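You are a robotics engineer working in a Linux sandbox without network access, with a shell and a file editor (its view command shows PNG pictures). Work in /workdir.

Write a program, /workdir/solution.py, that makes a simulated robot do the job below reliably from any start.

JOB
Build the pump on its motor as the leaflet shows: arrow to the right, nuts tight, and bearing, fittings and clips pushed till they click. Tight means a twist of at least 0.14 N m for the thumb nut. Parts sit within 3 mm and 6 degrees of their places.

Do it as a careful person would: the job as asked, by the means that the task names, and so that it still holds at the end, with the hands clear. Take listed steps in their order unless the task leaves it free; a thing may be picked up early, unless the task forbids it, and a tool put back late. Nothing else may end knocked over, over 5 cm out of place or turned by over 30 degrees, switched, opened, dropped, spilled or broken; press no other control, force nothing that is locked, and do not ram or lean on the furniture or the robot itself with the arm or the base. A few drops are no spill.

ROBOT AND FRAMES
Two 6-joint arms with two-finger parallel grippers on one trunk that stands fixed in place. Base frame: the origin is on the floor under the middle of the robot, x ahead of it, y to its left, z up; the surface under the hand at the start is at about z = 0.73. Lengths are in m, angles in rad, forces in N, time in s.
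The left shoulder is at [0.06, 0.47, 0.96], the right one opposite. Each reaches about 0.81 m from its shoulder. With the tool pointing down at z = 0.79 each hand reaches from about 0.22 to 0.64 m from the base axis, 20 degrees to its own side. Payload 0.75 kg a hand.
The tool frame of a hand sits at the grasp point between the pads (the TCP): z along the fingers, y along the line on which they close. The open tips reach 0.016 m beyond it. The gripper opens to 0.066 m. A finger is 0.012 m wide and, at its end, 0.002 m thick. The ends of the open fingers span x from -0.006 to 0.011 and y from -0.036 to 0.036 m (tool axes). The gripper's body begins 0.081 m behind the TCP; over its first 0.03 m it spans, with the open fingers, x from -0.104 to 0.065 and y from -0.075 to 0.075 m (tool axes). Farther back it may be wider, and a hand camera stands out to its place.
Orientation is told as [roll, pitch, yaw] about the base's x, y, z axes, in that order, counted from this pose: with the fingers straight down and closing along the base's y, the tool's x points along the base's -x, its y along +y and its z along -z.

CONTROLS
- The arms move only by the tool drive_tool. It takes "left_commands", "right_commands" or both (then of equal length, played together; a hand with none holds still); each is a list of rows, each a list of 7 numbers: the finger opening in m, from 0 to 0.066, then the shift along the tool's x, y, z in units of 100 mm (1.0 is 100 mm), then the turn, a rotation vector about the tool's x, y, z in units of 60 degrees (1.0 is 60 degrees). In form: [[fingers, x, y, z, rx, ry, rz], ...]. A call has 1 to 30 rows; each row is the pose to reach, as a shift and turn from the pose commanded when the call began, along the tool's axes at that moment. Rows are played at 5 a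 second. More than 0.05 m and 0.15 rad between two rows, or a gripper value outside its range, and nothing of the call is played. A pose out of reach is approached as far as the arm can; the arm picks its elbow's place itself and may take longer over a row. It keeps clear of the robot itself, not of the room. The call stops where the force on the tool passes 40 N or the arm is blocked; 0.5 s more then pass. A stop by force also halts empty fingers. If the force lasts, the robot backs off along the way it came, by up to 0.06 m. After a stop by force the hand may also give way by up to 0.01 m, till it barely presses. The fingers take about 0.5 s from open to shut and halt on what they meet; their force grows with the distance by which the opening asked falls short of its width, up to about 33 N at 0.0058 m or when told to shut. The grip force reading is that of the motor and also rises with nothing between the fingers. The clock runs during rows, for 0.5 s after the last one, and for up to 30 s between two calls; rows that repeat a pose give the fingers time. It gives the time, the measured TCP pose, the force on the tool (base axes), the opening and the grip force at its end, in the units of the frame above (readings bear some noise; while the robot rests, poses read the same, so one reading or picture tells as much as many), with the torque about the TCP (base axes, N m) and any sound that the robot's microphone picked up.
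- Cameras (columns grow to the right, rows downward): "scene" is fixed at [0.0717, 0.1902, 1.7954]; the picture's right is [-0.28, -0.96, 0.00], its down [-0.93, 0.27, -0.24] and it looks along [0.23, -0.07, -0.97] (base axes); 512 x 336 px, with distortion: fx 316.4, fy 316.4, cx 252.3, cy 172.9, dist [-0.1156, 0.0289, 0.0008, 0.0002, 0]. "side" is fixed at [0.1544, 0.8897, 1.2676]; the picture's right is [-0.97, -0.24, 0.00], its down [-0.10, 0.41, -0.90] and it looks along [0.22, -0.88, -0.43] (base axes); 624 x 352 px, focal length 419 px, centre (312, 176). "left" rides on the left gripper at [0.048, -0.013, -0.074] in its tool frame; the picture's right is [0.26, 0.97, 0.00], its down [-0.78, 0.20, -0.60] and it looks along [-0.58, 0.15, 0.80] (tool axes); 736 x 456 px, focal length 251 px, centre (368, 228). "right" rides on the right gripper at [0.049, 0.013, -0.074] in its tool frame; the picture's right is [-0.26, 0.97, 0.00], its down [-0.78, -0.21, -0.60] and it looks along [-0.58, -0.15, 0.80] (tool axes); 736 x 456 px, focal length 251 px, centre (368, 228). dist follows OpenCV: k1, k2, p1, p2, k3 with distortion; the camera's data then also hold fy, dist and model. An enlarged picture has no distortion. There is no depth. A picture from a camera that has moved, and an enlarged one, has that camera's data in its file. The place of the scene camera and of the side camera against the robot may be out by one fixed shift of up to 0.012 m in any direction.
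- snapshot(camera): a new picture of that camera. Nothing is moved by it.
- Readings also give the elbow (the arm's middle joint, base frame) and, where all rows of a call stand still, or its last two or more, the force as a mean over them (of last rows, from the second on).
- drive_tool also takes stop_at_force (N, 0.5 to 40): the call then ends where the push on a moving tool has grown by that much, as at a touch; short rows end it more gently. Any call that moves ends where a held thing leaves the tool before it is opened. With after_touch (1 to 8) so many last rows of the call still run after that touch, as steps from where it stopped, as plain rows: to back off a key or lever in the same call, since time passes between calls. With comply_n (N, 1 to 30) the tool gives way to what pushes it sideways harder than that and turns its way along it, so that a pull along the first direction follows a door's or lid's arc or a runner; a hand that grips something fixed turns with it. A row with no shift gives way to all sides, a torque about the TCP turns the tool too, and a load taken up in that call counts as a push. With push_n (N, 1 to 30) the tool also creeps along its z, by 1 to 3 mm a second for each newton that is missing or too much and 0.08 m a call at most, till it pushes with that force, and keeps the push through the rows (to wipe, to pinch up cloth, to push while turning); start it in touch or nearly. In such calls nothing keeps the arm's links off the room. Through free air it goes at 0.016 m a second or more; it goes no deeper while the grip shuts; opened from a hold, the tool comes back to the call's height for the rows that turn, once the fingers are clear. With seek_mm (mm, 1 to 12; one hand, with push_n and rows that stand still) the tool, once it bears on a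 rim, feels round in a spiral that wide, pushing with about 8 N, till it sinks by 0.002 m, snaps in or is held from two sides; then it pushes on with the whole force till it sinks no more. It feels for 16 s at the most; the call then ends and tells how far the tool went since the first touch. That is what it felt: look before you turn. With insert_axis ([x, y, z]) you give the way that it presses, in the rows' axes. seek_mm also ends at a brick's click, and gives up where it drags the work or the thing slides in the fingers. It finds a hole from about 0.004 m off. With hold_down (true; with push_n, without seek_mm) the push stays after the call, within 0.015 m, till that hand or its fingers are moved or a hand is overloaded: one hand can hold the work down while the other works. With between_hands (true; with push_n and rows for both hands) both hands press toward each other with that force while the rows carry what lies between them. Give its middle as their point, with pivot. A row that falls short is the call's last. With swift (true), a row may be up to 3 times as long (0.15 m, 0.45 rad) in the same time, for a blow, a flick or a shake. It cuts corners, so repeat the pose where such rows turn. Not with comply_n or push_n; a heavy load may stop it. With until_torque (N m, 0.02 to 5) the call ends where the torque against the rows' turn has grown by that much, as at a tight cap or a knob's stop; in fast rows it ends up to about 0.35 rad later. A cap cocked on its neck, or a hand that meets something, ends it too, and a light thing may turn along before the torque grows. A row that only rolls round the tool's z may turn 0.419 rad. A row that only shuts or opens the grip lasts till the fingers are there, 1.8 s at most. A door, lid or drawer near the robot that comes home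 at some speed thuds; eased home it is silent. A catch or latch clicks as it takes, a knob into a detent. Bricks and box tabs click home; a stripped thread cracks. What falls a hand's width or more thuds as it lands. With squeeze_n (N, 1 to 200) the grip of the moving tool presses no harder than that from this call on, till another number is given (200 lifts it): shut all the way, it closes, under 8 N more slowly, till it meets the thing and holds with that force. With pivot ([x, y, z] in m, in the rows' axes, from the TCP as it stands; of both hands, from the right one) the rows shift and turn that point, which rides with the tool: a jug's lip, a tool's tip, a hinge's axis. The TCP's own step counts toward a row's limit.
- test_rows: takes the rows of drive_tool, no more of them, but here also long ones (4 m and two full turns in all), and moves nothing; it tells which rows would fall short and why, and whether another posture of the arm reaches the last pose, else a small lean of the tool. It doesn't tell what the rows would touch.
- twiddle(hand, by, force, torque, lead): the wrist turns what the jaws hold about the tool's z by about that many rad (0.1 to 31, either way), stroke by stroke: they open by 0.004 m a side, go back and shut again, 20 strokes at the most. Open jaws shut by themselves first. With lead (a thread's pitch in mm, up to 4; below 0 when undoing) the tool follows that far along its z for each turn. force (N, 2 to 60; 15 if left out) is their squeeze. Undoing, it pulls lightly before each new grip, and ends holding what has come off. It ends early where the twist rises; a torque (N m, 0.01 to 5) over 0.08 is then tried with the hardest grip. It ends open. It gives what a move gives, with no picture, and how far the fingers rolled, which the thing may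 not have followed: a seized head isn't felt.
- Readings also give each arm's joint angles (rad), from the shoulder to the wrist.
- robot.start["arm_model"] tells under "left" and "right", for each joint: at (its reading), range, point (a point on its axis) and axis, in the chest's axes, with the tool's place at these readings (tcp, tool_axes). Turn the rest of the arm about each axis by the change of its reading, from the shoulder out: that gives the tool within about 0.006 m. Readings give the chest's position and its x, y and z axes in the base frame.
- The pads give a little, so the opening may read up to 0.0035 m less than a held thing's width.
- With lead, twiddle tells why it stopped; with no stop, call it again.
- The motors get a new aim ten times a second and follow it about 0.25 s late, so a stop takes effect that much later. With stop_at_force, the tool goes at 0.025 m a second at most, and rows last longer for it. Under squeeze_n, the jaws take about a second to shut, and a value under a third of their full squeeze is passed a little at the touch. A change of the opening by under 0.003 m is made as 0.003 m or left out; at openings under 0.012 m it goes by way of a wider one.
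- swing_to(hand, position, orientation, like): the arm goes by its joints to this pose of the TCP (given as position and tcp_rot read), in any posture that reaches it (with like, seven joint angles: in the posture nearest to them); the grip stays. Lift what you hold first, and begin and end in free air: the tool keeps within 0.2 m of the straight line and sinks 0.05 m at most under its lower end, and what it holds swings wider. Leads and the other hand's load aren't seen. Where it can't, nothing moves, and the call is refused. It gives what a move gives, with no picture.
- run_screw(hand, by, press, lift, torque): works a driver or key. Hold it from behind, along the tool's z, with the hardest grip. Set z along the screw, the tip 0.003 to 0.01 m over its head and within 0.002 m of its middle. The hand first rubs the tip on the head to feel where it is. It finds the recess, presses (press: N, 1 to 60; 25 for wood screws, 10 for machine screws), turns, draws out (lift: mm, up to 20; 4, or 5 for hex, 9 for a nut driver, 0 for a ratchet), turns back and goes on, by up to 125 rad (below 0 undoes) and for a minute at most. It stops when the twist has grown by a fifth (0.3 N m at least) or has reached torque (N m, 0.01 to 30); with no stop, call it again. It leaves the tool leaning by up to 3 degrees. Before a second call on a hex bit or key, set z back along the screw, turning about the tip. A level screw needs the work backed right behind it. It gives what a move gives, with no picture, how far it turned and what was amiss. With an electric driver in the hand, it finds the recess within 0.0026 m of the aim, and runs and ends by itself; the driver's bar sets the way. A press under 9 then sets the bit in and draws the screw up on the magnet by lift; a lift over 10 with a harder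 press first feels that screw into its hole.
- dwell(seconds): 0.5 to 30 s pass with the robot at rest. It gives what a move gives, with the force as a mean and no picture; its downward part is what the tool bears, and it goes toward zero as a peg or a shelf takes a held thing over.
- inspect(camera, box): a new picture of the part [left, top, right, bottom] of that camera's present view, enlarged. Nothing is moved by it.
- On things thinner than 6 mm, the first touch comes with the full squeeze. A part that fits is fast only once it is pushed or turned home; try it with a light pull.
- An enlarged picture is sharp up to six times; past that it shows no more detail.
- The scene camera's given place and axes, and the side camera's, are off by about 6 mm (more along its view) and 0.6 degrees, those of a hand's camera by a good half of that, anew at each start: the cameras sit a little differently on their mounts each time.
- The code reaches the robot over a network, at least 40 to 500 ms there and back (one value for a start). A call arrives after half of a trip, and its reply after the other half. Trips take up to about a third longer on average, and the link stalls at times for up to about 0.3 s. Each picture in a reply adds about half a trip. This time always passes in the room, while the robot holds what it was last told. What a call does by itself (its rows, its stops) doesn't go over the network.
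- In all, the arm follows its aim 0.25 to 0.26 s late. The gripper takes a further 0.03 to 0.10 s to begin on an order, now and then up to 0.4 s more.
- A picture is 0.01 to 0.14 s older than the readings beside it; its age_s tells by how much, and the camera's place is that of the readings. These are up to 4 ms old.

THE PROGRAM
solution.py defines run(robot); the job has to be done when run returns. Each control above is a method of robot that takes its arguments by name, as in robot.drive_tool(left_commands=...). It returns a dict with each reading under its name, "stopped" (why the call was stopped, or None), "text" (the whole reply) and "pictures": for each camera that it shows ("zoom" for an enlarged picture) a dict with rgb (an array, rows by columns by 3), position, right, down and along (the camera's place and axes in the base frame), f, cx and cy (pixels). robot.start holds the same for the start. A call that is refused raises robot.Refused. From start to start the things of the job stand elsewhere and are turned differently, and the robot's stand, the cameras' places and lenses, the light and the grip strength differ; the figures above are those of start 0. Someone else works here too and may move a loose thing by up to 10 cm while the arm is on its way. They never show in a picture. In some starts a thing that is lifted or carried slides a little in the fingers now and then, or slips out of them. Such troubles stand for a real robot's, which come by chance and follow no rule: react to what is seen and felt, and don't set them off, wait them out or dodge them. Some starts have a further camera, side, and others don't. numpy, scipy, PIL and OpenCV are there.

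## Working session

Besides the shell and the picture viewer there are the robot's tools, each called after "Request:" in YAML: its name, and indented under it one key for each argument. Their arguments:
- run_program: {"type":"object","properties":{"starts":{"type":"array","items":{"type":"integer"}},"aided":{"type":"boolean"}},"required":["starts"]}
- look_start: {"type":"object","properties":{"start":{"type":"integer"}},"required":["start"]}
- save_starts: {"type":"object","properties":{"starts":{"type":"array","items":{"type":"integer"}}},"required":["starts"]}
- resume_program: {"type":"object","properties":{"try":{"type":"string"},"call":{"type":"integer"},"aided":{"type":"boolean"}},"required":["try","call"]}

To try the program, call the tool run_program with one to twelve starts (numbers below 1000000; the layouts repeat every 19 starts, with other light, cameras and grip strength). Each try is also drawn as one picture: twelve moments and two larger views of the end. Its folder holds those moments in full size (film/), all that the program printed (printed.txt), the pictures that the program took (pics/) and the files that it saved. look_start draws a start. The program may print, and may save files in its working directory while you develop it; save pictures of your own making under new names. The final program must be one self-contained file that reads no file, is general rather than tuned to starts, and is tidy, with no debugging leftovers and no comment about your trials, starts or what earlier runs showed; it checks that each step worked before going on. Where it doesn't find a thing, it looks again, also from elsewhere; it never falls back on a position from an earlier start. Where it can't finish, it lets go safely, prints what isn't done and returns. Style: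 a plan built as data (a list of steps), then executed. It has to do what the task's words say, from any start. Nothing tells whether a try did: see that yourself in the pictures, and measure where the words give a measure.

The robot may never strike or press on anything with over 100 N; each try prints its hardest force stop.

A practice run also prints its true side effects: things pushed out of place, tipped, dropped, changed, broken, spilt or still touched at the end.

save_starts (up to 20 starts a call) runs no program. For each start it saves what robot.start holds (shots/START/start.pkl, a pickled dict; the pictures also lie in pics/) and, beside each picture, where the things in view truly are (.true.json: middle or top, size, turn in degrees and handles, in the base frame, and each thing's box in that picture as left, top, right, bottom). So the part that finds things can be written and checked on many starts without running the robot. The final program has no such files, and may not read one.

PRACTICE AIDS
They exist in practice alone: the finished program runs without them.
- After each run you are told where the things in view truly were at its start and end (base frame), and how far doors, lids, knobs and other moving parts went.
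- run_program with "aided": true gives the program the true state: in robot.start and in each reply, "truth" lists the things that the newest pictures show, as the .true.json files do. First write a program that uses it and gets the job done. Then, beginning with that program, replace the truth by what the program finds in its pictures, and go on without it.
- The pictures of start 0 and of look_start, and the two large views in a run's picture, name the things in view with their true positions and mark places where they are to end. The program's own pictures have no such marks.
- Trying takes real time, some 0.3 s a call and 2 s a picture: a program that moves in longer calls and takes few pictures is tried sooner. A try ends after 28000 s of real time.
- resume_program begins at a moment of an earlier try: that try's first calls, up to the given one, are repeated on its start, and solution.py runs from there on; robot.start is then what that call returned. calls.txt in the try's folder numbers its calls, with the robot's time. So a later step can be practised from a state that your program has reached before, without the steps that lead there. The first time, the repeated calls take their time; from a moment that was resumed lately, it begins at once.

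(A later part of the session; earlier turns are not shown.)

```bash
cd /workdir && cat src/a_head.py src/f_parts.py src/g_arm.py
```

```text
"""Builds the quad pump on its motor.

The arms' readings are too rough for the fits of the job, so every grasp and every joint is
steered by sight: edge models of the parts are fitted to the hand cameras' pictures.
"""
import contextlib
import itertools

import cv2
import numpy as np
from scipy.spatial import ConvexHull, cKDTree
from scipy.spatial.transform import Rotation

MM = 0.001
DEG = np.pi / 180
X, Y, Z = np.eye(3)
HANDS = ("left", "right")
TABLE = 0.73
MOTOR_FOOT = TABLE + 0.002


class Setback(Exception):
    """Something didn't go as meant; the step may be tried again."""

    weight = 1


class Impasse(Setback):
    """A setback that trying again will hardly mend."""

    weight = 3


TROUBLES = (Setback, ValueError, ArithmeticError, LookupError, RuntimeError, cv2.error)
# ---------------------------------------------------------------- kinds of things

ROUND = 24
GRIP_OVERRUN = 0.0003


def spins(count):
    return np.array([turn(2 * np.pi * k / count * Z) for k in range(count)])


def hoop(radius, z, count=16):
    return np.column_stack([circle(radius, count), np.full(count, z)]) * MM


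class Mark:
    """A patch of colour that tells a thing from itself turned round, and the mix of channels that shows it."""

    def __init__(self, marked, plain, mix, reverse):
        self.patches, self.mix, self.reverse = (marked, plain), mix, reverse

    def evidence(self, shape, pose, view, blockers):
        eye, tones = view.pose[:3, 3], []
        for patch, share in zip(self.patches, (0.5, 0.2)):
            points = apply(pose, patch[~shape.hides(patch, apply(inv(pose), eye), -0.06 * MM)])
            points = points[~blockers.hides(points, eye, 0.8 * MM) & view.holds(view.project(points)[0])]
            if len(points) < 3:
                return 0.0
            tones.append(np.quantile(np.log(view.colours(points) + 6) @ self.mix, share))
        return tones[0] - tones[1] - 0.5


WINGS = np.array([(x, s * y, 30) for x, y in ((5, 4.5), (5, 6.5), (7, 5), (9, 4.6)) for s in (-1, 1)]) * MM
ARROW = Mark(WINGS, WINGS * (-1, 1, 1), (0, 3, 0), turn(np.pi * Z))
BLACK_END = Mark(np.vstack([hoop(2.5, 18), hoop(4.3, 17.5)]),
                 np.vstack([hoop(6, 5), hoop(6, 12), hoop(5.4, 17)]), (-1.6, 1.6, 0), shift(z=0.018) @ turn(np.pi * X))


class Kind:
    """A model with its tints against the wood, its symmetry about z, the sides that it may lie on, and the
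    pinches by which it is held and pushed."""

    def __init__(self, name, shape, tints, folds, downs, pinches=(), pushes=(), mass=0.01, squash=None, mark=None):
        self.name, self.shape, self.tints, self.folds = name, shape, np.reshape(tints, (-1, 2)), folds
        self.mass, self.squash, self.mark = mass, squash, mark
        self.gripped = shape.narrowed(1 - (squash + GRIP_OVERRUN) / pinches[0].width) if squash else shape
        self.vertices, self.cloud = shape.vertices(), shape.cloud(0.003)
        self.middle = (self.vertices.min(axis=0) + self.vertices.max(axis=0)) / 2
        self.radius = np.linalg.norm(self.vertices - self.middle, axis=1).max()
        self.rests, self.is_plate = [self.rest(down) for down in downs], self.radius > 0.035
        ways = [(pinch, way) for pinch in pinches for way in ((1, -1) if folds % 2 or pinch.line[2] else (1,))]
        self.grasps = [Grasp(pinch, lean, way) for pinch, way in ways for lean in np.arange(-180, 180, 7.5) * DEG]
        self.makeshifts = [Grasp(pinch, lean, way, aside) for pinch, way in ways
                           for lean in np.arange(-180, 180, 3.75) * DEG for aside in (0, -0.003, 0.003)]
        self.pushes = [Grasp(pinch, lean, push=True) for pinch in pushes for lean in np.arange(-67.5, 68, 7.5) * DEG]

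    def rest(self, down):
        """The pose on a level surface through the origin, with that side down and the middle over it."""
        pose = frame(align(down, -Z))
        return moved(pose, -np.append(apply(pose, self.middle)[:2], apply(pose, self.vertices)[:, 2].min()))

    def yaws(self, rest):
        """The distinct ways to turn the resting thing about the vertical."""
        count = 24 // self.folds if abs(rest[2, 2]) > 0.9 else 24
        return spins(24)[:count]

    def settled(self, pose, ground):
        """The resting pose nearest to this one, on a surface of that height."""
        rest = max(self.rests, key=lambda rest: self.likeness(rest, pose))
        twin = max(spins(self.folds), key=lambda twin: (rest @ twin)[2, :3] @ pose[2, :3])
        level = frame(align(pose[:3, :3] @ (rest @ twin)[2, :3], Z) @ pose[:3, :3])
        return moved(level, np.append((apply(pose, self.middle) - apply(level, self.middle))[:2], ground + rest[2, 3]))

    def twin(self, pose, like):
        """The pose, turned within the kind's symmetry to be as near as can be to another."""
        relative = pose[:3, :3].T @ like[:3, :3]
        angle = np.arctan2(relative[1, 0] - relative[0, 1], relative[0, 0] + relative[1, 1])
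        pitch = 2 * np.pi / self.folds
        return pose @ turn((angle if self.folds == ROUND else round(angle / pitch) * pitch) * Z)

    def likeness(self, rest, pose):
        return ((rest @ spins(self.folds))[:, 2, :3] @ pose[2, :3]).max()

    def is_reversed(self, pose, view, blockers):
        if not self.mark:
            return False
        own, other = (self.mark.evidence(self.shape, p, view, blockers) for p in (pose, pose @ self.mark.reverse))
        log("   mark", self.name, round(own, 2), round(other, 2))
        return other > own + 0.2

    def resembles(self, tint):
        return any(norm(tint - own) < 0.2 + 0.35 * norm(own) for own in self.tints)


class Pinch:
    """Where the fingertips go on a part, their closing line and their opening (in mm), what that costs, and how
    much more if the part is to be seated so."""

    def __init__(self, point, line, width, cost=0.0, clumsy=0.0):
        self.point, self.line, self.width = np.multiply(point, MM), unit(line), width * MM
        self.cost, self.clumsy = cost, clumsy


class Grasp:
    """A pinch at a lean, perhaps with the part nearer to one finger: the part's pose in the tool's frame."""

    def __init__(self, pinch, lean, way=1, aside=0.0, push=False):
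        self.tip = TIP + push * np.sign(lean) * 0.005 * X + aside * Y
        axes = align(Y, way * pinch.line) @ rot(-lean * Y) @ FINGERS_DOWN
        self.pose = inv(frame(axes, pinch.point - axes @ self.tip))
        self.width, self.clumsy, self.lean = pinch.width, pinch.clumsy, lean
        self.cost = pinch.cost + 3 * push * lean ** 2 + 100 * abs(aside)


class Thing:
    """A thing and its pose: in the base frame on the table, in the motor's frame on the pump, and in the
    tool's frame, with its width between the fingers, in a hand."""

    def __init__(self, kind, pose, width=None):
        self.kind, self.pose, self.width, self.cost = kind, pose, width, 0
        self.anchor, self.sure, self.unseen = None, True, 0

    def middle(self):
        return apply(self.pose, self.kind.middle)

    def is_perched(self):
        """Whether the loose thing lies on top of the pump."""
        return bool(self.middle()[2] > MOTOR_FOOT + 0.08)


GREY, BRASS = (-0.16, 0.23), (0.08, -0.42)
BEARING = Kind("bearing", bearing_shape(), [(0.03, 0.06), (0.15, -0.12)], ROUND, [-Z],
               [Pinch(5 * Z, X, 29), Pinch(7 * Z, X, 29, 0.2)], [Pinch(17 * Z, X, 12)], mass=0.04)
HOUSING = Kind("bearing housing", plate_shape(0, 22, [(17.2, [(0, 0)])]), GREY, 4, [-Z], [Pinch(9 * Z, X, 58)],
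               [Pinch(25 * Z, X, 44)], mass=0.08)
DIAPHRAGM = Kind("diaphragm", plate_shape(7, 11, [(6.56, BORES), (8.63, BORES)]).drum(10, 0, 10, 7), (0.17, -0.34),
                 4, [-Z], [Pinch(6 * Z, X, 58)], [Pinch(14 * Z, X + Y, 10)], squash=0.0015)
VALVE_PLATE = Kind("valve plate", plate_shape(0, 12, [(6.32, BORES)]), GREY, 4, [-Z],
                   [Pinch(4.5 * Z, X, 58), Pinch(6.5 * Z, X, 58, 0.2)], [Pinch(15 * Z, X + Y, 10)], mass=0.04)
CARTRIDGE = Kind("cartridge", cartridge_shape(), (0.45, 0.05), ROUND, [-Z, X, Z],
                 [Pinch(12 * Z, X, 12), Pinch(6 * Z, X, 12, 3, np.inf)], [Pinch(21 * Z, X, 2)], mark=BLACK_END)
COVER = Kind("cover", cover_shape(), GREY, 1, [-Z],
             [Pinch(14 * Z, Y, 58), Pinch((0, 17, 20), X, 58, 3), Pinch((0, -17, 20), X, 58, 3)],
             [Pinch(33 * Z, X, 10), Pinch(33 * Z, Y, 10)], mass=0.08, mark=ARROW)
KNURL = Pinch(7.5 * Z, X, 20)
NUT = Kind("thumb nut", nut_shape(), BRASS, ROUND, [-Z, X, Z], [KNURL], mass=0.02)
FITTING = Kind("fitting", fitting_shape(), GREY, 6, [X], [Pinch(24 * Z, X, 24)], [Pinch(33 * Z, X, 17.5)])
CLIP = Kind("clip", clip_shape(), (-0.64, 0.77), 2, [Y, -Z, X, Z],
            [Pinch(27 * Z, X, 28, clumsy=6), Pinch(26 * Z, Y, 13), Pinch(29 * Z, Y, 13, 0.4),
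             Pinch((11.5, 0, 17), Z, 34, 1.5, np.inf), Pinch(22 * Z, X, 28, 2, np.inf)], [Pinch(37 * Z, X, 17)])
HOLDER = Kind("holder", holder_shape(), (-0.33, 0.42), 4, [-Z])
KINDS = (BEARING, HOUSING, DIAPHRAGM, VALVE_PLATE, CARTRIDGE, COVER, NUT, FITTING, CLIP, HOLDER)
# ---------------------------------------------------------------- moving an arm

FRICTION_BAND = np.array([4.5, 2.0, 7.0, 2.5, 3.0, 6.5]) * 1e-3
REST_SCATTER = np.array([1.5, 2.0, 2.0, 3.0, 3.0, 3.0]) * 1e-3
STIFFNESS = np.array([88.0, 220.0, 220.0, 55.0, 100.0, 45.0])
END_ROOM = np.array([0.1, 0.025, 0.025, 0.1, 0.067, 0.1])
ROW_SHIFT, ROW_TURN, ASTRAY = 0.045, 0.135, 0.25
PUSH_SHARES = (0.4, 0.7, 1, 1, 1, 0.6, 0.3)


class Friction:
    """A Kalman filter over what keeps the joints short of their aims: the offset of the commanded pose,
    a drifting rest, each joint's friction, the shoulder's friction under load, and weights that sag."""

    COMMAND, DRIFT, BAND, LOAD = slice(0, 6), slice(6, 12), slice(12, 19), 22

    def __init__(self, linkage, joints):
        self.linkage = linkage
        self.state = np.concatenate([np.zeros(12), FRICTION_BAND, [0.27, 0.5, 0.76, 0.05, 0]])
        self.cov = np.diag([*[0] * 6, *REST_SCATTER, *0.2 * FRICTION_BAND, 0.05, 0.2, 0.2, 0.06, 0]) ** 2
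        self.bounds = np.outer((0.4, 1.7), self.state[self.BAND])
        self.lose_command(joints)

    def reset(self, index, value, deviation):
        self.state[index], self.cov[index], self.cov[:, index] = value, 0, 0
        index = np.arange(len(self.state))[index]
        self.cov[index, index] = np.square(deviation)

    def lose_command(self, joints):
        self.anchor = self.linkage.forward(joints)[0][:3, 3]
        self.reset(self.COMMAND, 0, [0.006] * 3 + [0.015] * 3)

    def doubt(self):
        """Makes the next rest count for more."""
        self.cov[self.DRIFT, self.DRIFT] += np.diag(1.3 * REST_SCATTER) ** 2

    def bear(self, mass):
        self.reset(self.LOAD, mass, 0.5 * mass)

    def rows(self, joints, way):
        tool, points, axes = self.linkage.forward(joints)
        weights = 9.81 * np.array([(np.cross(place - points, Z) * axes).sum(axis=1) * (np.arange(6) < last)
                                   for place, last in ((points[2], 2), (points[4], 3), (tool[:3, 3], 6))]).T
        weights /= STIFFNESS[:, None]
        lever = np.eye(6)
        lever[:3, 3:] = -cross_matrix(tool[:3, 3] - self.anchor)
        command = np.linalg.pinv(self.linkage.jacobian(joints), 0.005) @ lever
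        loaded = way * np.eye(6)[1] * abs(weights[1] @ (0.8, 1.0, 0.5 + self.state[self.LOAD]))
        return np.column_stack([-command, np.eye(6), np.eye(6) * way, loaded, weights, weights[:, 2]])

    def offset(self, joints, way=0):
        return self.rows(joints, way) @ self.state

    def learn(self, joints, miss, travel, way, distance):
        """Takes in a rest: `travel` is how far each joint has gone since it last turned round."""
        self.cov[self.DRIFT, self.DRIFT] += np.diag(REST_SCATTER * min(0.2 + 2 * distance, 1)) ** 2
        sliding = (np.abs(way) == 1) & (travel * way > 0.002)
        rows = self.rows(joints, np.where(np.abs(travel) > 0.002, np.sign(travel), way))
        doubt = rows @ self.cov @ rows.T + np.diag(REST_SCATTER ** 2 * np.where(sliding, 1, 4))
        miss = miss - rows @ self.state
        doubt *= np.sqrt(max(miss @ np.linalg.solve(doubt, miss) / 60, 1))
        gain = self.cov @ rows.T @ np.linalg.inv(doubt)
        self.state += gain @ miss
        self.cov -= gain @ rows @ self.cov
        self.state[self.BAND] = np.clip(self.state[self.BAND], *self.bounds)


class Errors:
    """A Kalman filter over what the readings miss: each arm's joint offsets, play and tool mount, and
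    the motor's pose."""

    PLAY = np.array([2.5, 1.5, 1.5, 2.0, 2.0, 2.0]) * 1e-3
    MOTOR = slice(36, 42)

    def __init__(self):
        arm = [0.015, 0.007, 0.007, 0.06, 0.06, 0.06, *self.PLAY, *[0.001] * 3, *[0.005] * 3]
        self.cov = np.diag(arm + arm + [0.1, 0.1, 0.001, 0.002, 0.002, 0.04]) ** 2
        self.state, self.motor_guess = np.zeros(42), shift(0.45, 0, MOTOR_FOOT)

    def block(self, side, k):
        first = 18 * HANDS.index(side) + 6 * k
        return slice(first, first + 6)

    def joints(self, side):
        return self.state[self.block(side, 0)] + self.state[self.block(side, 1)]

    def mount(self, side):
        return moved(np.eye(4), self.state[self.block(side, 2)])

    def motor(self):
        return moved(self.motor_guess, self.state[self.MOTOR])

    def loosen(self, side, travel):
        """After a move the play seen before it says less."""
        play, kept = self.block(side, 1), 0.9 * np.exp(-np.abs(travel) / 0.06)
        self.state[play] *= kept
        self.cov[play] *= kept[:, None]
        self.cov[:, play] *= kept
        self.cov[play, play] += np.diag((1 - kept ** 2) * self.PLAY ** 2)

    def slope(self, arm, point, on_motor):
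        """How each error would seem to move a thing at that point, as the arm's camera sees it."""
        tool, slope, lever = arm.tool(), np.zeros((6, 42)), np.eye(6)
        lever[:3, 3:] = -cross_matrix(point - tool[:3, 3])
        slope[:, self.block(arm.side, 0)] = slope[:, self.block(arm.side, 1)] = arm.linkage.jacobian(arm.posture())
        slope[:, self.block(arm.side, 2)] = np.kron(np.eye(2), tool[:3, :3])
        slope = -lever @ slope
        if on_motor:
            slope[:, self.MOTOR] = np.eye(6)
            slope[:3, 39:] = -cross_matrix(point - self.motor()[:3, 3])
        return slope

    def update(self, slope, prior_cov, step, cov):
        """Takes in a fit that moved by `step` from its prior and left the covariance `cov`."""
        gain = self.cov @ slope.T @ np.linalg.inv(prior_cov)
        change = gain @ step
        self.state += change
        self.cov += np.diag((0.04 * change) ** 2) - gain @ (prior_cov - cov) @ gain.T


class Arm:
    """One arm, driven by its joints. `errors` holds what sight has shown to be wrong in its readings."""

    def __init__(self, robot, side, errors):
        self.robot, self.side, self.errors = robot, side, errors
        self.linkage = Linkage(robot.start["arm_model"][side], robot.start["chest position"])
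        self.outward, self.clicks, self.jaws = np.sign(self.linkage.shoulder[1]), 0, WIDEST
        self.read(robot.start)
        self.friction = Friction(self.linkage, self.joints)
        self.aim = self.joints + self.friction.offset(self.joints)
        self.picture = View(robot.start["pictures"][side])
        self.camera = inv(self.linkage.forward(self.joints)[0]) @ self.picture.pose
        self.held, self.slipped = None, False

    def read(self, reply):
        def get(name):
            return reply[f"{self.side}_{name}"]
        self.joints, self.opening = np.array(get("joint angles"))[JOINTS], get("opening")
        self.force = np.array(reply.get(f"{self.side}_mean force") or get("wrist_force"))
        self.torque = np.array(get("torque"))
        self.clicks += "snap" in str(reply.get("heard"))

    def posture(self):
        return self.joints + self.errors.joints(self.side)

    def tool_at(self, posture):
        return self.linkage.forward(posture)[0] @ self.errors.mount(self.side)

    def tool(self):
        return self.tool_at(self.posture())

    def limits(self):
        return self.linkage.limits.T + self.errors.joints(self.side)

    def posture_for(self, tool):
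        """The posture for each pose, with every joint kept short of its ends."""
        low, high = self.limits()
        return np.clip(self.linkage.solve(tool @ inv(self.errors.mount(self.side))), low + END_ROOM, high - END_ROOM)

    def send(self, aims, jaws=None):
        """Plays the joint aims, one a row; tells why the robot stopped, if it did."""
        before, stopped = self.joints, None
        self.jaws = self.jaws if jaws is None else jaws
        for first in range(0, len(aims), 30):
            origin = inv(self.linkage.forward(self.aim)[0])
            steps = [origin @ self.linkage.forward(aim)[0] for aim in aims[first:first + 30]]
            rows = [[float(v) for v in (self.jaws, *step[:3, 3] * 10, *rotvec(step) / (60 * DEG))] for step in steps]
            reply = self.robot.drive_tool(**{f"{self.side}_commands": rows})
            self.read(reply)
            self.aim = aims[first + len(rows) - 1]
            short = "out of reach" in reply["text"] or np.abs(self.joints - self.aim).max() > ASTRAY
            stopped = reply["stopped"] or ("a row fell short" if short else None)
            if stopped:
                log("   STOP", stopped, self.joints, self.aim)
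                self.slipped |= "left the tool" in stopped
                self.lose_aim()
                break
        self.errors.loosen(self.side, self.joints - before)
        return stopped

    def lose_aim(self):
        """After a stop the robot aims at about where the arm is."""
        self.friction.lose_command(self.joints)
        self.aim = self.joints + self.friction.offset(self.joints)

    def unbend(self, position):
        """Goes by its joints, fingers down: in a straight move a stretched elbow may fold the wrong way."""
        like = np.insert(self.linkage.solve(frame(FINGERS_DOWN, position)), 2, 0).tolist()
        self.read(self.robot.swing_to(hand=self.side, position=list(position), orientation=[0, 0, 0], like=like))
        self.lose_aim()

    def spaced(self, aims):
        """The aims, with rows put between those that lie too far apart."""
        rows = [self.aim]
        for aim in aims:
            start, count = rows[-1], 0
            while True:
                count += 1
                part = [start + (aim - start) * k / count for k in range(count + 1)]
                poses = [self.linkage.forward(q)[0] for q in part]
                steps = [gap(b, a) for a, b in zip(poses, poses[1:])]
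                if all(norm(s[:3]) < ROW_SHIFT and norm(s[3:]) < ROW_TURN for s in steps):
                    break
            rows += part[1:]
        return rows[1:]

    def follow(self, postures, free=True, settle=3):
        """Goes through the postures, each joint led by its friction, and comes to rest at the last."""
        if np.isnan(postures).any():
            raise Setback("out of reach")
        before, shown = self.joints, self.errors.joints(self.side)
        goals = np.array(postures) - shown
        aims, way, turned = [], np.zeros(6), before
        for step, goal in zip(np.diff([before, *goals], axis=0), goals):
            turned = np.where(way * step < 0, goal - step, turned)
            way = np.clip(np.where(way * step < 0, 0, way) + step / 0.001, -1, 1)
            aims.append(goal + self.friction.offset(goal, way))
        rows = self.spaced(aims + aims[-1:] * settle + [goals[-1] + self.friction.offset(goals[-1])])
        stopped = self.send(rows)
        trace_move(self, goals[-1], before, way)
        if free and not stopped:
            self.friction.learn(self.joints, aims[-1] - self.joints, self.joints - turned, way,
                                norm(self.joints - before))
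        return stopped

    def line(self, start, end, pace):
        """Postures on the straight way between two tool poses, `pace` metres apart."""
        step = gap(end, start)
        count = int(np.ceil(max(norm(step[:3]), 0.2 * norm(step[3:]), 1e-9) / pace))
        postures = self.posture_for(np.array([blend(start, end, (k + 1) / count) for k in range(count)]))
        if np.isnan(postures).any():
            raise Setback("out of reach")
        return postures

    def glide(self, tool, pace=0.008, free=True):
        return self.follow(self.line(self.tool(), tool, pace), free)

    def press(self, force, point, tool, stir=0.0):
        """Leans on a point with that force, a share of which may circle sideways, and eases off again so that a
        click falls within the call. Each joint aims beyond its place by what the force bends it back."""
        posture = self.posture_for(tool)
        if np.isnan(posture).any():
            raise Setback("out of reach")
        forces = np.outer(PUSH_SHARES, force)
        if stir:
            sideways = circle(stir * norm(force), 8) @ align(Z, force)[:, :2].T
            forces = np.insert(forces, 3, force + np.tile(sideways, (2, 1)), axis=0)
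        loads = np.hstack([forces, np.cross(point - self.tool_at(posture)[:3, 3], forces)])
        rest = posture - self.errors.joints(self.side)
        return self.send(self.spaced([rest + bend + self.friction.offset(rest, np.clip(bend / 0.003, -1, 1))
                                      for bend in loads @ self.linkage.jacobian(posture) / STIFFNESS]))

    def ease(self):
        """Takes any push off the hand, where it stands."""
        rest = self.joints + self.friction.offset(self.joints)
        if np.abs(rest - self.aim).max() > 0.008:
            self.send(self.spaced([(rest + self.aim) / 2, rest, rest]))

    def grip(self, width):
        self.send([self.aim] * 3, np.clip(width, 0, WIDEST))

    def carry(self, thing):
        """Notes what the hand holds from now on, if anything."""
        self.held, self.slipped = thing, False
        self.friction.bear(thing.kind.mass if thing else 0)

    def has_lost(self):
        """Whether the part has left the fingers: they close after a hard one, but not after a soft one."""
        return bool(self.held and (self.opening < 0.6 * self.held.width or self.held.kind.squash and self.slipped))

    def look(self, points=None, margin=0.01, most=5.0):
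        """A picture of the hand's camera, enlarged round the points; its pose is in the tool's frame."""
        if points is None:
            return View(self.robot.snapshot(camera=self.side)["pictures"][self.side], self.camera)
        pixels, depth = self.picture.placed(self.tool() @ self.camera).project(points)
        size = self.picture.size
        pad = (margin * self.picture.f / depth)[:, None]
        low, high = np.clip((pixels - pad).min(axis=0), 0, size), np.clip((pixels + pad).max(axis=0), 0, size)
        half = size / 2 * np.clip(((high - low) / size).max(), 1 / most, 1)
        middle = np.clip((low + high) / 2, half, size - half)
        window = [int(round(v)) for v in (*(middle - half), *(middle + half))]
        return View(self.robot.inspect(camera=self.side, box=window)["pictures"]["zoom"], self.camera)
```

```bash
cd /workdir && cat src/h_sight.py src/i_bench.py
```

```text
# ---------------------------------------------------------------- seeing

PARKED = {"left": (0.28, 0.47, 1.06), "right": (0.28, -0.47, 1.06)}
GOOD_FIT = 0.38


def leaning(yaw, lean):
    """The tool's axes when its camera's side, lowered by `lean`, faces away from the direction `yaw`."""
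    return rot(yaw * Z) @ rot(-lean * Y) @ FINGERS_DOWN


def tilts(angle):
    return [np.zeros(3), *(s * angle * axis for axis in (X, Y, Z) for s in (-1, 1))]


class Eyes:
    """Fits the models to the hand cameras' pictures and keeps the arms' errors up to date."""

    def __init__(self, errors):
        self.errors, self.built = errors, {}
        self.rebuild()

    def rebuild(self):
        """Makes the pump's model anew from the motor and the parts that are on it."""
        self.tower = Shape().add(MOTOR_BODY)
        for part in self.built.values():
            self.tower.add(part.kind.shape, part.pose)
        self.pump = Shape().add(self.tower).add(MOTOR_PLATE)
        self.pump_cloud = np.vstack([MOTOR_CLOUD, *(apply(p.pose, p.kind.cloud) for p in self.built.values())])

    def blockers(self, arm, with_held=True):
        shape = fingers(arm.opening)
        if arm.held and with_held:
            shape.add(arm.held.kind.shape, arm.held.pose)
        return Shape().add(shape, arm.tool(), edges=False)

    def find_fingers(self, arm):
        """Sets the camera's place against the fingers from a picture of them."""
        for width in (0.044, 0.036, 0.052):
            arm.grip(width)
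            arm.grip(width)
            view = arm.look(apply(arm.tool(), [TIP - 0.012 * Z + s * width / 2 * Y for s in (-1, 1)]), 0.012)
            cov = spread((0.003, 0.003, 0.006), 0.4 * DEG, view.pose, -view.pose[:3, 3])
            guesses = [moved(np.eye(4), depth * view.pose[:3, 2]) for depth in (0, -0.005, 0.005, -0.01, 0.01)]
            fit = locate(fingers(arm.opening), [view], guesses, cov, 0.008, tries=6, prior=np.eye(4))
            note("fingers", fit)
            if fit.support > 0.45:
                arm.camera = inv(fit.pose) @ arm.camera
                return
        raise Setback(f"the {arm.side} camera doesn't show its fingers")

    def sight(self, arm, view, shape, prior, own_cov=None, guesses=None, reach=None, blockers=None):
        """The fit of a model near its prior pose. Without a covariance of its own it stands on the motor."""
        tool = arm.tool()
        view = view.placed(tool @ view.pose)
        slope = self.errors.slope(arm, prior[:3, 3], own_cov is None)
        cov = slope @ self.errors.cov @ slope.T + spread(0.0003, 0.1 * DEG) + (0 if own_cov is None else own_cov)
        blockers = blockers or self.blockers(arm)
        reach = reach or 3 * np.sqrt(np.trace(cov[:3, :3]) / 3) + 0.001
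        fit = locate(shape, [view], guesses or [prior], cov, reach, blockers, prior=prior)
        fit.good = fit.support > GOOD_FIT and fit.surprise < 6
        if fit.good:
            self.errors.update(slope, cov, gap(fit.pose, prior), fit.cov)
            fit.seen = arm.tool() @ inv(tool) @ fit.pose
        note("sight", fit)
        return fit

    def see_pump(self, arm, view=None, rough=False, blockers=None, guide=None):
        """Fits the pump, or only the part of it that is named as the guide."""
        motor, shape = self.errors.motor(), self.pump
        if guide:
            shape = Shape().add(shape, edges=False).add(self.built[guide].kind.shape, self.built[guide].pose)
        view = view or arm.look(apply(motor, shape.vertices()), 0.04 if rough else 0.008)
        guesses = [moved(motor, (0, 0, 0, *tilt)) for tilt in tilts(4 * DEG)] if rough else None
        return self.sight(arm, view, shape, motor, None, guesses, 0.05 if rough else None, blockers)

    def pump_top(self, arm, kind, pose):
        """A picture of a part, whose pose is in the motor's frame, and of the pump beside it."""
        level = min(apply(pose, kind.vertices)[:, 2].min(), STUD_TOP - 0.012)
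        plate = [(*np.multiply(c, MM), level + z) for c in corners(29) for z in (-0.012, 0.005)]
        return arm.look(apply(self.errors.motor(), np.vstack([plate, apply(pose, kind.vertices)])), 0.003)

    def list_part(self, name, part):
        """Puts a part into the pump's model, or with None takes it out."""
        self.built = {key: p for key, p in {**self.built, name: part}.items() if p}
        self.rebuild()

    def see_built(self, arm, name, guide=None):
        """Where a listed part lies in the motor's frame, if it is seen near its place."""
        part = self.built[name]
        kind, view = part.kind, self.pump_top(arm, part.kind, part.pose)
        self.list_part(name, None)
        self.see_pump(arm, view, False, self.blockers(arm).add(kind.shape, self.errors.motor() @ part.pose), guide)
        motor = self.errors.motor()
        prior, spun = motor @ part.pose, (-15, 0, 15, 30) if kind is FITTING else (0,)
        cov = spread((0.001, 0.001, 0.003), DEG * np.array([2, 2, max(2, *spun)]), prior)
        fit = self.sight(arm, view, kind.shape, prior, cov, [prior @ turn(angle * DEG * Z) for angle in spun],
                         blockers=self.blockers(arm).add(self.pump, motor))
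        self.list_part(name, part)
        if not fit.good or fit.support < 0.48:
            return None
        seen = kind.twin(inv(self.errors.motor()) @ fit.seen, part.pose)
        return shift(z=seen[2, 3] - part.pose[2, 3]) @ self.see_play(arm, fit, part) if kind.is_plate else seen

    def see_play(self, arm, fit, plate):
        """Where a fitted plate lies within its play on the studs."""
        motor = plate.kind.twin(fit.pose, self.errors.motor() @ plate.pose) @ inv(plate.pose)
        cov = spread((0.0005, 0.0005, 1e-5), (1e-5, 1e-5, 0.7 * DEG), motor)
        blockers = self.blockers(arm).add(plate.kind.shape, fit.pose)
        return inv(Fit(MOTOR_STUDS, [fit.traces[0].view], motor, motor, cov, blockers).pose) @ motor @ plate.pose

    def see_load(self, arm, view=None):
        """Finds how the held part sits in the fingers: it may have slid along its axis or swung between the pads.
        Tells whether it could be made out."""
        held = arm.held
        if arm.has_lost():
            raise Setback(f"the {held.kind.name} isn't in the fingers")
        view = view or arm.look(apply(arm.tool() @ held.pose, held.kind.vertices), 0.006)
        blockers = fingers(arm.opening).add(self.pump, inv(arm.tool()) @ self.errors.motor(), edges=False)
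        fresh = held.anchor is None
        prior = held.pose if fresh else held.anchor
        for looseness, swings in ((1, [0]), (3, [0, -12, 12, -25, 25, -40, 40])):
            guesses = [shift(*TIP) @ turn(swing * DEG * Y) @ shift(*-TIP) @ held.pose for swing in swings]
            across = 0.0008 if fresh else 0.00025
            cov = looseness ** 2 * (spread((across, across, 0.001), 0, prior)
                                    + spread(0, DEG * np.array([0.8, 3.0, 0.8]), lever=prior[:3, 3] - TIP))
            fit = locate(held.kind.gripped, [view], guesses, cov, 0.003 * looseness, blockers, prior=prior)
            note("load", fit)
            if fit.support > GOOD_FIT:
                held.pose, held.unseen = fit.pose, 0
                if fresh or fit.surprise * looseness > 3:
                    held.anchor = fit.pose
                return True
        held.unseen += 1
        return False

    def spot_motor(self, arm):
        """Searches a wide picture for the motor; tells where it seems to stand, or None."""
        view = arm.look()
        view = view.placed(arm.tool() @ view.pose)
        guesses = [shift(x, y, MOTOR_FOOT) for x in (0.35, 0.43, 0.51, 0.59) for y in np.arange(-0.32, 0.33, 0.08)]
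        guesses = [g for g in guesses if view.holds(view.project(g[:3, 3] + 0.05 * Z)[0], 30)]
        cov = spread((0.06, 0.06, 0.02), 4 * DEG)
        fit = locate(MOTOR, [view], guesses, cov, 0.05, self.blockers(arm), tries=8, cell=2, reaches=(8, 5, 3))
        note("spot", fit)
        return fit.pose if fit.support > GOOD_FIT else None
# ---------------------------------------------------------------- what is on the table

CELL = 0.0015
SHADED_ROWS = 50
PALM_MARGIN = 0.005
SAME_POSE = np.repeat([0.012, 15 * DEG], 3)
GRID = np.stack(np.meshgrid(np.arange(0.15, 0.82, CELL), np.arange(-0.72, 0.72, CELL), [TABLE + 0.008],
                            indexing="ij"), axis=-1)[:, :, 0]


class Tints:
    """A wide picture's brightness and tint, each against that of the wooden table."""

    def __init__(self, view, blockers):
        self.view, self.blockers = view, blockers
        logs = np.log(cv2.GaussianBlur(view.rgb.astype(np.float32), (0, 0), 0.8) + 6)
        self.image = logs @ np.array([[0, 1, 0], [1, -1, 0], [0, -1, 1]], np.float32).T
        pixels, depth = view.project(GRID[::8, ::8].reshape(-1, 3))
        table = sample(self.image, pixels[None])[0][view.holds(pixels) & (depth > 0.05)]
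        table = table[table[:, 0] > np.quantile(table[:, 0], 0.9) - 0.9]
        warmth = table[:, 1] - table[:, 2]
        self.wood = np.median(table[warmth > np.quantile(warmth, 0.85) - 0.15], axis=0)
        self.image -= self.wood

    def at(self, points):
        """The tints at the points (rows by columns), how unlike wood they are, and which are in the picture."""
        pixels, depth = self.view.project(points)
        tints = sample(self.image, pixels)
        return tints, np.hypot(tints[..., 1] / 0.1, tints[..., 2] / 0.15), self.view.holds(pixels) & (depth > 0.05)

    def hidden(self, points, blockers=None, grown=0.003):
        return (blockers or self.blockers).hides(points, self.view.pose[:3, 3], grown)


class Bench:
    """The loose things and the obstacles, as they were last seen."""

    def __init__(self, eyes):
        self.eyes, self.things, self.shunned, self.nearest = eyes, [], [], 0.35
        self.furnish(Shape())

    @contextlib.contextmanager
    def attempt(self, tool):
        """A pose of the tool at which something goes wrong is shunned from then on."""
        self.shunned.append(tool)
        yield
        self.shunned.pop()

    def furnish(self, leaflet):
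        self.furniture = Shape().add(BASE_PLATE).add(leaflet)
        self.furniture_cloud = self.furniture.cloud(0.012)

    def fixed(self):
        return Shape().add(self.eyes.pump, self.eyes.errors.motor(), edges=False).add(self.furniture)

    def of_kind(self, kind):
        return [thing for thing in self.things if thing.kind is kind]

    def obstacles(self, without=None):
        """Points on the pump and on the loose things."""
        return np.vstack([apply(self.eyes.errors.motor(), self.eyes.pump_cloud),
                          *(apply(t.pose, t.kind.cloud) for t in self.things if t is not without)])

    def clearance(self, arm, tool, opening, obstacles, load=None):
        """How far the hand, its load and the forearm stay from everything, less a margin for bulky things."""
        grip = fingers(opening)
        if load:
            grip.add(load.kind.shape, load.pose, edges=False)
        local, bulky = apply(inv(tool), obstacles), apply(inv(tool), self.furniture_cloud)
        local = np.vstack([local[np.abs(local + 0.1 * Z).max(axis=1) < 0.2], bulky[np.abs(bulky).max(axis=1) < 0.26]])
        tips, palm = apply(tool, grip.vertices()), apply(tool, PALM.vertices())
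        wrist = apply(tool, arm.linkage.wrist_in_tool)
        along, offsets = unit(arm.linkage.shoulder - wrist), obstacles[::3] - wrist
        offsets -= np.maximum(offsets @ along, 0)[:, None] * along
        return min(grip.clearance(local[np.abs(local).max(axis=1) < 0.11]), PALM.clearance(local) - PALM_MARGIN,
                   tips[:, 2].min() - TABLE + 0.003, palm[:, 2].min() - TABLE - PALM_MARGIN,
                   self.furniture.clearance(np.vstack([tips, palm])) - PALM_MARGIN,
                   np.linalg.norm(offsets, axis=1).min() - 0.045)

    def ground(self, point):
        """The height of what a thing at that place rests on."""
        if np.all(np.abs(apply(inv(self.eyes.errors.motor()), point)[:2]) < (0.055, 0.062)):
            return MOTOR_FOOT + 0.008
        holders = [t for t in self.of_kind(HOLDER) if norm((t.middle() - point)[:2]) > 0.015]
        return TABLE + 0.0085 * any(np.abs(apply(inv(t.pose), point)[:2]).max() < 0.052 for t in holders)

    def resting(self, thing):
        """The thing's pose as it must lie on level ground; on the pump it may lie anyhow."""
        return thing.pose if thing.is_perched() else thing.kind.settled(thing.pose, self.ground(thing.middle()))

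    def see(self, arm, thing, doubt=0.004):
        """Looks closely at a loose thing and corrects its pose."""
        kind = thing.kind
        view = arm.look(apply(thing.pose, kind.vertices), 0.004 + 2 * doubt)
        prior = self.resting(thing)
        blockers = self.eyes.blockers(arm).add(self.fixed())
        for height, tilt in ((0.0005, 0.3 * DEG), (0.005, 8 * DEG))[thing.is_perched():]:
            cov = spread((doubt, doubt, height), (tilt, tilt, 5 * DEG), lever=prior[:3, 3] - thing.middle())
            fit = self.eyes.sight(arm, view, kind.shape, prior, cov, blockers=blockers)
            if fit.good:
                reverse = kind.is_reversed(fit.pose, fit.traces[0].view, blockers)
                thing.pose = fit.seen @ kind.mark.reverse if reverse else fit.seen
                self.enter(thing)
                if reverse:
                    raise Setback(f"the {kind.name} lies the other way round")
                return
        self.things = [other for other in self.things if other is not thing]
        raise Setback(f"the {kind.name} isn't where it was")

    def glance(self, arm):
        view = arm.look()
        return Tints(view.placed(arm.tool() @ view.pose), self.eyes.blockers(arm).add(self.fixed()))

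    def find_leaflet(self, glances):
        """Places the leaflet where the pictures show paper inside its lower edges and none outside."""
        def rim(inset):
            half = LEAFLET_HALF - inset
            return np.array([y * Y + inset * LEAFLET_SLOPE for y in np.linspace(-half, half, 16)]
                            + [s * half * Y + d * LEAFLET_SLOPE for s in (-1, 1) for d in np.linspace(0.01, 0.12, 8)])
        centre, step = np.array([*self.eyes.errors.motor()[:2, 3] + (0.21, 0), 0]), np.array([0.012, 0.02, 4 * DEG])
        papers, signs = [], np.repeat([1, -1], 32)
        for glance in glances:
            rows, columns = np.mgrid[:glance.view.size[1]:2, :glance.view.size[0]:2]
            rays = glance.view.rays(np.column_stack([columns.ravel(), rows.ravel()]))
            hidden = glance.hidden(glance.view.pose[:3, 3] + 0.3 * unit(rays)).reshape(rows.shape)
            tints = glance.image[::2, ::2]
            paper = np.clip(1.5 - np.linalg.norm(tints[..., 1:] - GREY, axis=2) / 0.12, -1, 1)
            papers.append((np.minimum(paper, np.clip(3 * tints[..., 0] + 1, -1, 1)) * ~hidden).astype(np.float32))
        for span, inset in ((9, 0.009), (5, 0.003)):
            points = np.vstack([rim(inset), rim(-inset)])
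            places = centre + step * np.array(list(itertools.product(range(-span, span + 1), repeat=3)))
            poses = [frame(rot(yaw * Z), (x, y, TABLE)) for x, y, yaw in places]
            world, scores = np.array([apply(pose, points) for pose in poses]), 0
            for glance, paper in zip(glances, papers):
                pixels, depth = glance.view.project(world)
                scores += (sample(paper, pixels / 2) * (glance.view.holds(pixels) & (depth > 0.05))) @ signs
            centre, step = places[np.argmax(scores)], step / 4
        log("leaflet", centre * (1000, 1000, 57.3), scores.max())
        self.furnish(Shape().add(LEAFLET, poses[np.argmax(scores)]))

    def strike(self, glance):
        """Strikes out the things that are gone from a wide picture."""
        for thing in list(self.things):
            points = apply(thing.pose, thing.kind.cloud)[::3]
            _, odd, shown = (values[0] for values in glance.at(points[None]))
            shown &= ~glance.hidden(points)
            if shown.mean() > 0.7 and (odd[shown] > 0.45).mean() < 0.3:
                log("gone", thing.kind.name, thing.middle() * 1000)
                self.things.remove(thing)

    def unexplained(self, arm, glance, region):
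        """Where a wide picture shows something new: unlike wood, on a grey plate unlike both wood and grey, and
        in the robot's shadow at the table's near edge unlike the rest of that shadow."""
        tints, odd, shown = glance.at(GRID)
        motor, grey = self.eyes.errors.motor(), HOLDER.tints[0]
        fixed = self.eyes.blockers(arm).add(self.eyes.tower, motor, edges=False)
        known, plates = Shape().add(self.furniture), Shape().add(MOTOR_PLATE, motor)
        for thing in self.things:
            if thing.sure:
                (plates if thing.kind is HOLDER else known).add(thing.kind.shape, thing.pose, edges=False)
        share = np.clip(tints[..., 1:] @ grey / (grey @ grey), 0, 1.2)
        vivid = np.linalg.norm(tints[..., 1:] - share[..., None] * grey, axis=2) > 0.2
        marked, shaded = shown & (odd > 0.62) & region, tints[:SHADED_ROWS]
        shadow = np.median([np.roll(shaded, cells, axis=1) for cells in (-90, -70, -50, 50, 70, 90)], axis=0)
        marked[:SHADED_ROWS] &= np.linalg.norm((shaded - shadow) / (0.5, 0.1, 0.15), axis=2) > 0.7
        for shape, grown, masked in ((fixed, 0.003, True), (known, 0.007, True), (plates, 0.006, ~vivid)):
            asked = marked & masked
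            marked[asked] = ~glance.hidden(GRID[asked], shape, grown)
        marked = cv2.morphologyEx(marked.astype(np.uint8), cv2.MORPH_CLOSE, np.ones((3, 3)))
        return cv2.morphologyEx(marked, cv2.MORPH_OPEN, np.ones((3, 3)))

    def scan(self, arm, around=None, radius=0.45):
        """Brings the list of things up to date from a wide picture. A patch that fits nothing may be two things."""
        glance = self.glance(arm)
        self.strike(glance)
        around = glance.view.pose[:3, 3] if around is None else around
        tints, odd, _ = glance.at(GRID)
        marked = self.unexplained(arm, glance, np.linalg.norm(GRID[..., :2] - around[:2], axis=2) < radius + 0.1)
        keep_scan(glance, marked)
        count, labels, stats, _ = cv2.connectedComponentsWithStats(marked)

        def explain(cells):
            place = GRID[cells].mean(axis=0)
            covered = any(norm((t.middle() - place)[:2]) < 0.6 * t.kind.radius for t in self.things
                          if t.sure and t.kind is not HOLDER)
            if covered or norm((place - around)[:2]) > radius:
                return True
            tint = np.average(tints[cells][:, 1:], axis=0, weights=np.minimum(odd[cells], 3) ** 2)
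            return self.identify(arm, glance.view, place, ConvexHull(GRID[cells][:, :2]).volume, tint)
        for k in np.argsort(-stats[:, 4]):
            area, blob = stats[k, 4] * CELL ** 2, labels == k
            if k and area > 60e-6 and stats[k, 2:4].max() * CELL < 0.17 and not explain(blob) and area > 400e-6:
                offsets = GRID - GRID[blob].mean(axis=0)
                half = offsets @ np.linalg.svd(offsets[blob], full_matrices=False)[2][0] > 0
                explain(blob & half)
                explain(blob & ~half)

    def identify(self, arm, wide, place, area, tint):
        """Fits the kinds of like tint and size to an enlarged picture of a patch, and lists the best if it is good."""
        def cover(kind, rest):
            pixels = wide.project(apply(shift(*place[:2], ground) @ rest, kind.vertices))[0]
            return ConvexHull(wide.on_plane(pixels, GRID[0, 0, 2])[:, :2]).volume
        ground = self.ground(place)
        place = wide.on_plane(wide.project(place)[0], place[2] + ground - TABLE)
        options = [(kind, rest, 0.96 ** rank) for kind in KINDS for rank, rest in enumerate(kind.rests)
                   if kind.resembles(tint) and 0.2 < area / cover(kind, rest) < 2.8]
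        log("patch", place * 1000, round(area * 1e6), tint, [k.name for k, *_ in options])
        if not options:
            return False
        view = arm.look(place[None], 2 * max(kind.radius for kind, *_ in options))
        view = view.placed(arm.tool() @ view.pose)
        blockers, fits = self.eyes.blockers(arm).add(self.fixed()), []
        for kind, rest, usual in options:
            guesses = [shift(*place[:2], ground) @ yaw @ rest for yaw in kind.yaws(rest)]
            cov = spread((0.015, 0.015, 0.004), (1.5 * DEG, 1.5 * DEG, 15 * DEG))
            fit = locate(kind.shape, [view], guesses, cov, 0.006 + 0.4 * kind.radius, blockers, reaches=(12, 6, 3))
            whole = Trace(kind.shape, fit.pose, view, border=-400)
            fit.kind, fit.merit = kind, usual * fit.merit * min(1, 0.25 + fit.count / max(len(whole.points), 1))
            fits.append(fit)
        best = max(fits, key=lambda fit: fit.merit)
        log("    ", [(f.kind.name, round(f.merit, 2)) for f in fits])
        note(best.kind.name.replace(" ", "_"), best)
        if best.merit < 0.48:
            return False
        kind = best.kind
        thing = Thing(kind, best.pose @ kind.mark.reverse if kind.is_reversed(best.pose, view, blockers) else best.pose)
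        thing.sure = best.merit > 0.62
        for other in self.things:
            if other.kind is kind and np.all(np.abs(gap(kind.twin(thing.pose, other.pose), other.pose)) < SAME_POSE):
                thing, other.sure = other, True
        self.enter(thing)
        return True

    def search_pump(self, arm, kind):
        """Lists a part of this kind that has come to lie on the pump or hangs on its studs, if there is one."""
        eyes = self.eyes
        deck = max([0.09, *(apply(p.pose, p.kind.vertices)[:, 2].max() for p in eyes.built.values() if p.kind.is_plate)])
        poses = [shift(z=STUD_TOP - 0.004 if kind.is_plate else deck) @ yaw @ rest
                 for rest in kind.rests for yaw in kind.yaws(rest)]
        if kind.is_plate:
            poses += [shift(z=z) @ turn(tilt) @ yaw for z in np.arange(deck, STUD_TOP, 0.012)
                      for tilt in tilts(12 * DEG)[:5] for yaw in spins(4)[:4 // kind.folds]]
        view = arm.look(apply(eyes.errors.motor(), [(0, 0, deck), (0, 0, STUD_TOP + 0.02)]), 0.05)
        eyes.see_pump(arm, view)
        view, blockers = view.placed(arm.tool() @ view.pose), eyes.blockers(arm).add(self.fixed())
        fit = locate(kind.shape, [view], list(eyes.errors.motor() @ poses), spread(0.015, 15 * DEG),
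                     0.012 if kind.is_plate else 0.035, blockers, tries=8)
        note("perch", fit)
        thing = Thing(kind, fit.pose @ kind.mark.reverse if kind.is_reversed(fit.pose, view, blockers) else fit.pose)
        fitted = any(norm(apply(eyes.errors.motor(), part.middle()) - thing.middle()) < 0.8 * kind.radius
                     for part in eyes.built.values() if part.kind is kind)
        whole = fit.count > 0.5 * len(Trace(kind.shape, fit.pose, view).points)
        if fit.merit > 0.52 and whole and thing.is_perched() and not fitted:
            self.enter(thing)
        return thing in self.things

    def enter(self, thing):
        """Lists a thing in place of whatever was thought to lie just there."""
        def overlaps(other):
            apart = norm((other.middle() - thing.middle())[:2])
            stacked = (other.kind is HOLDER) != (thing.kind is HOLDER)
            return other is thing or apart < 0.5 * (other.kind.radius + thing.kind.radius) and not stacked
        self.things = [other for other in self.things if not overlaps(other)] + [thing]
```

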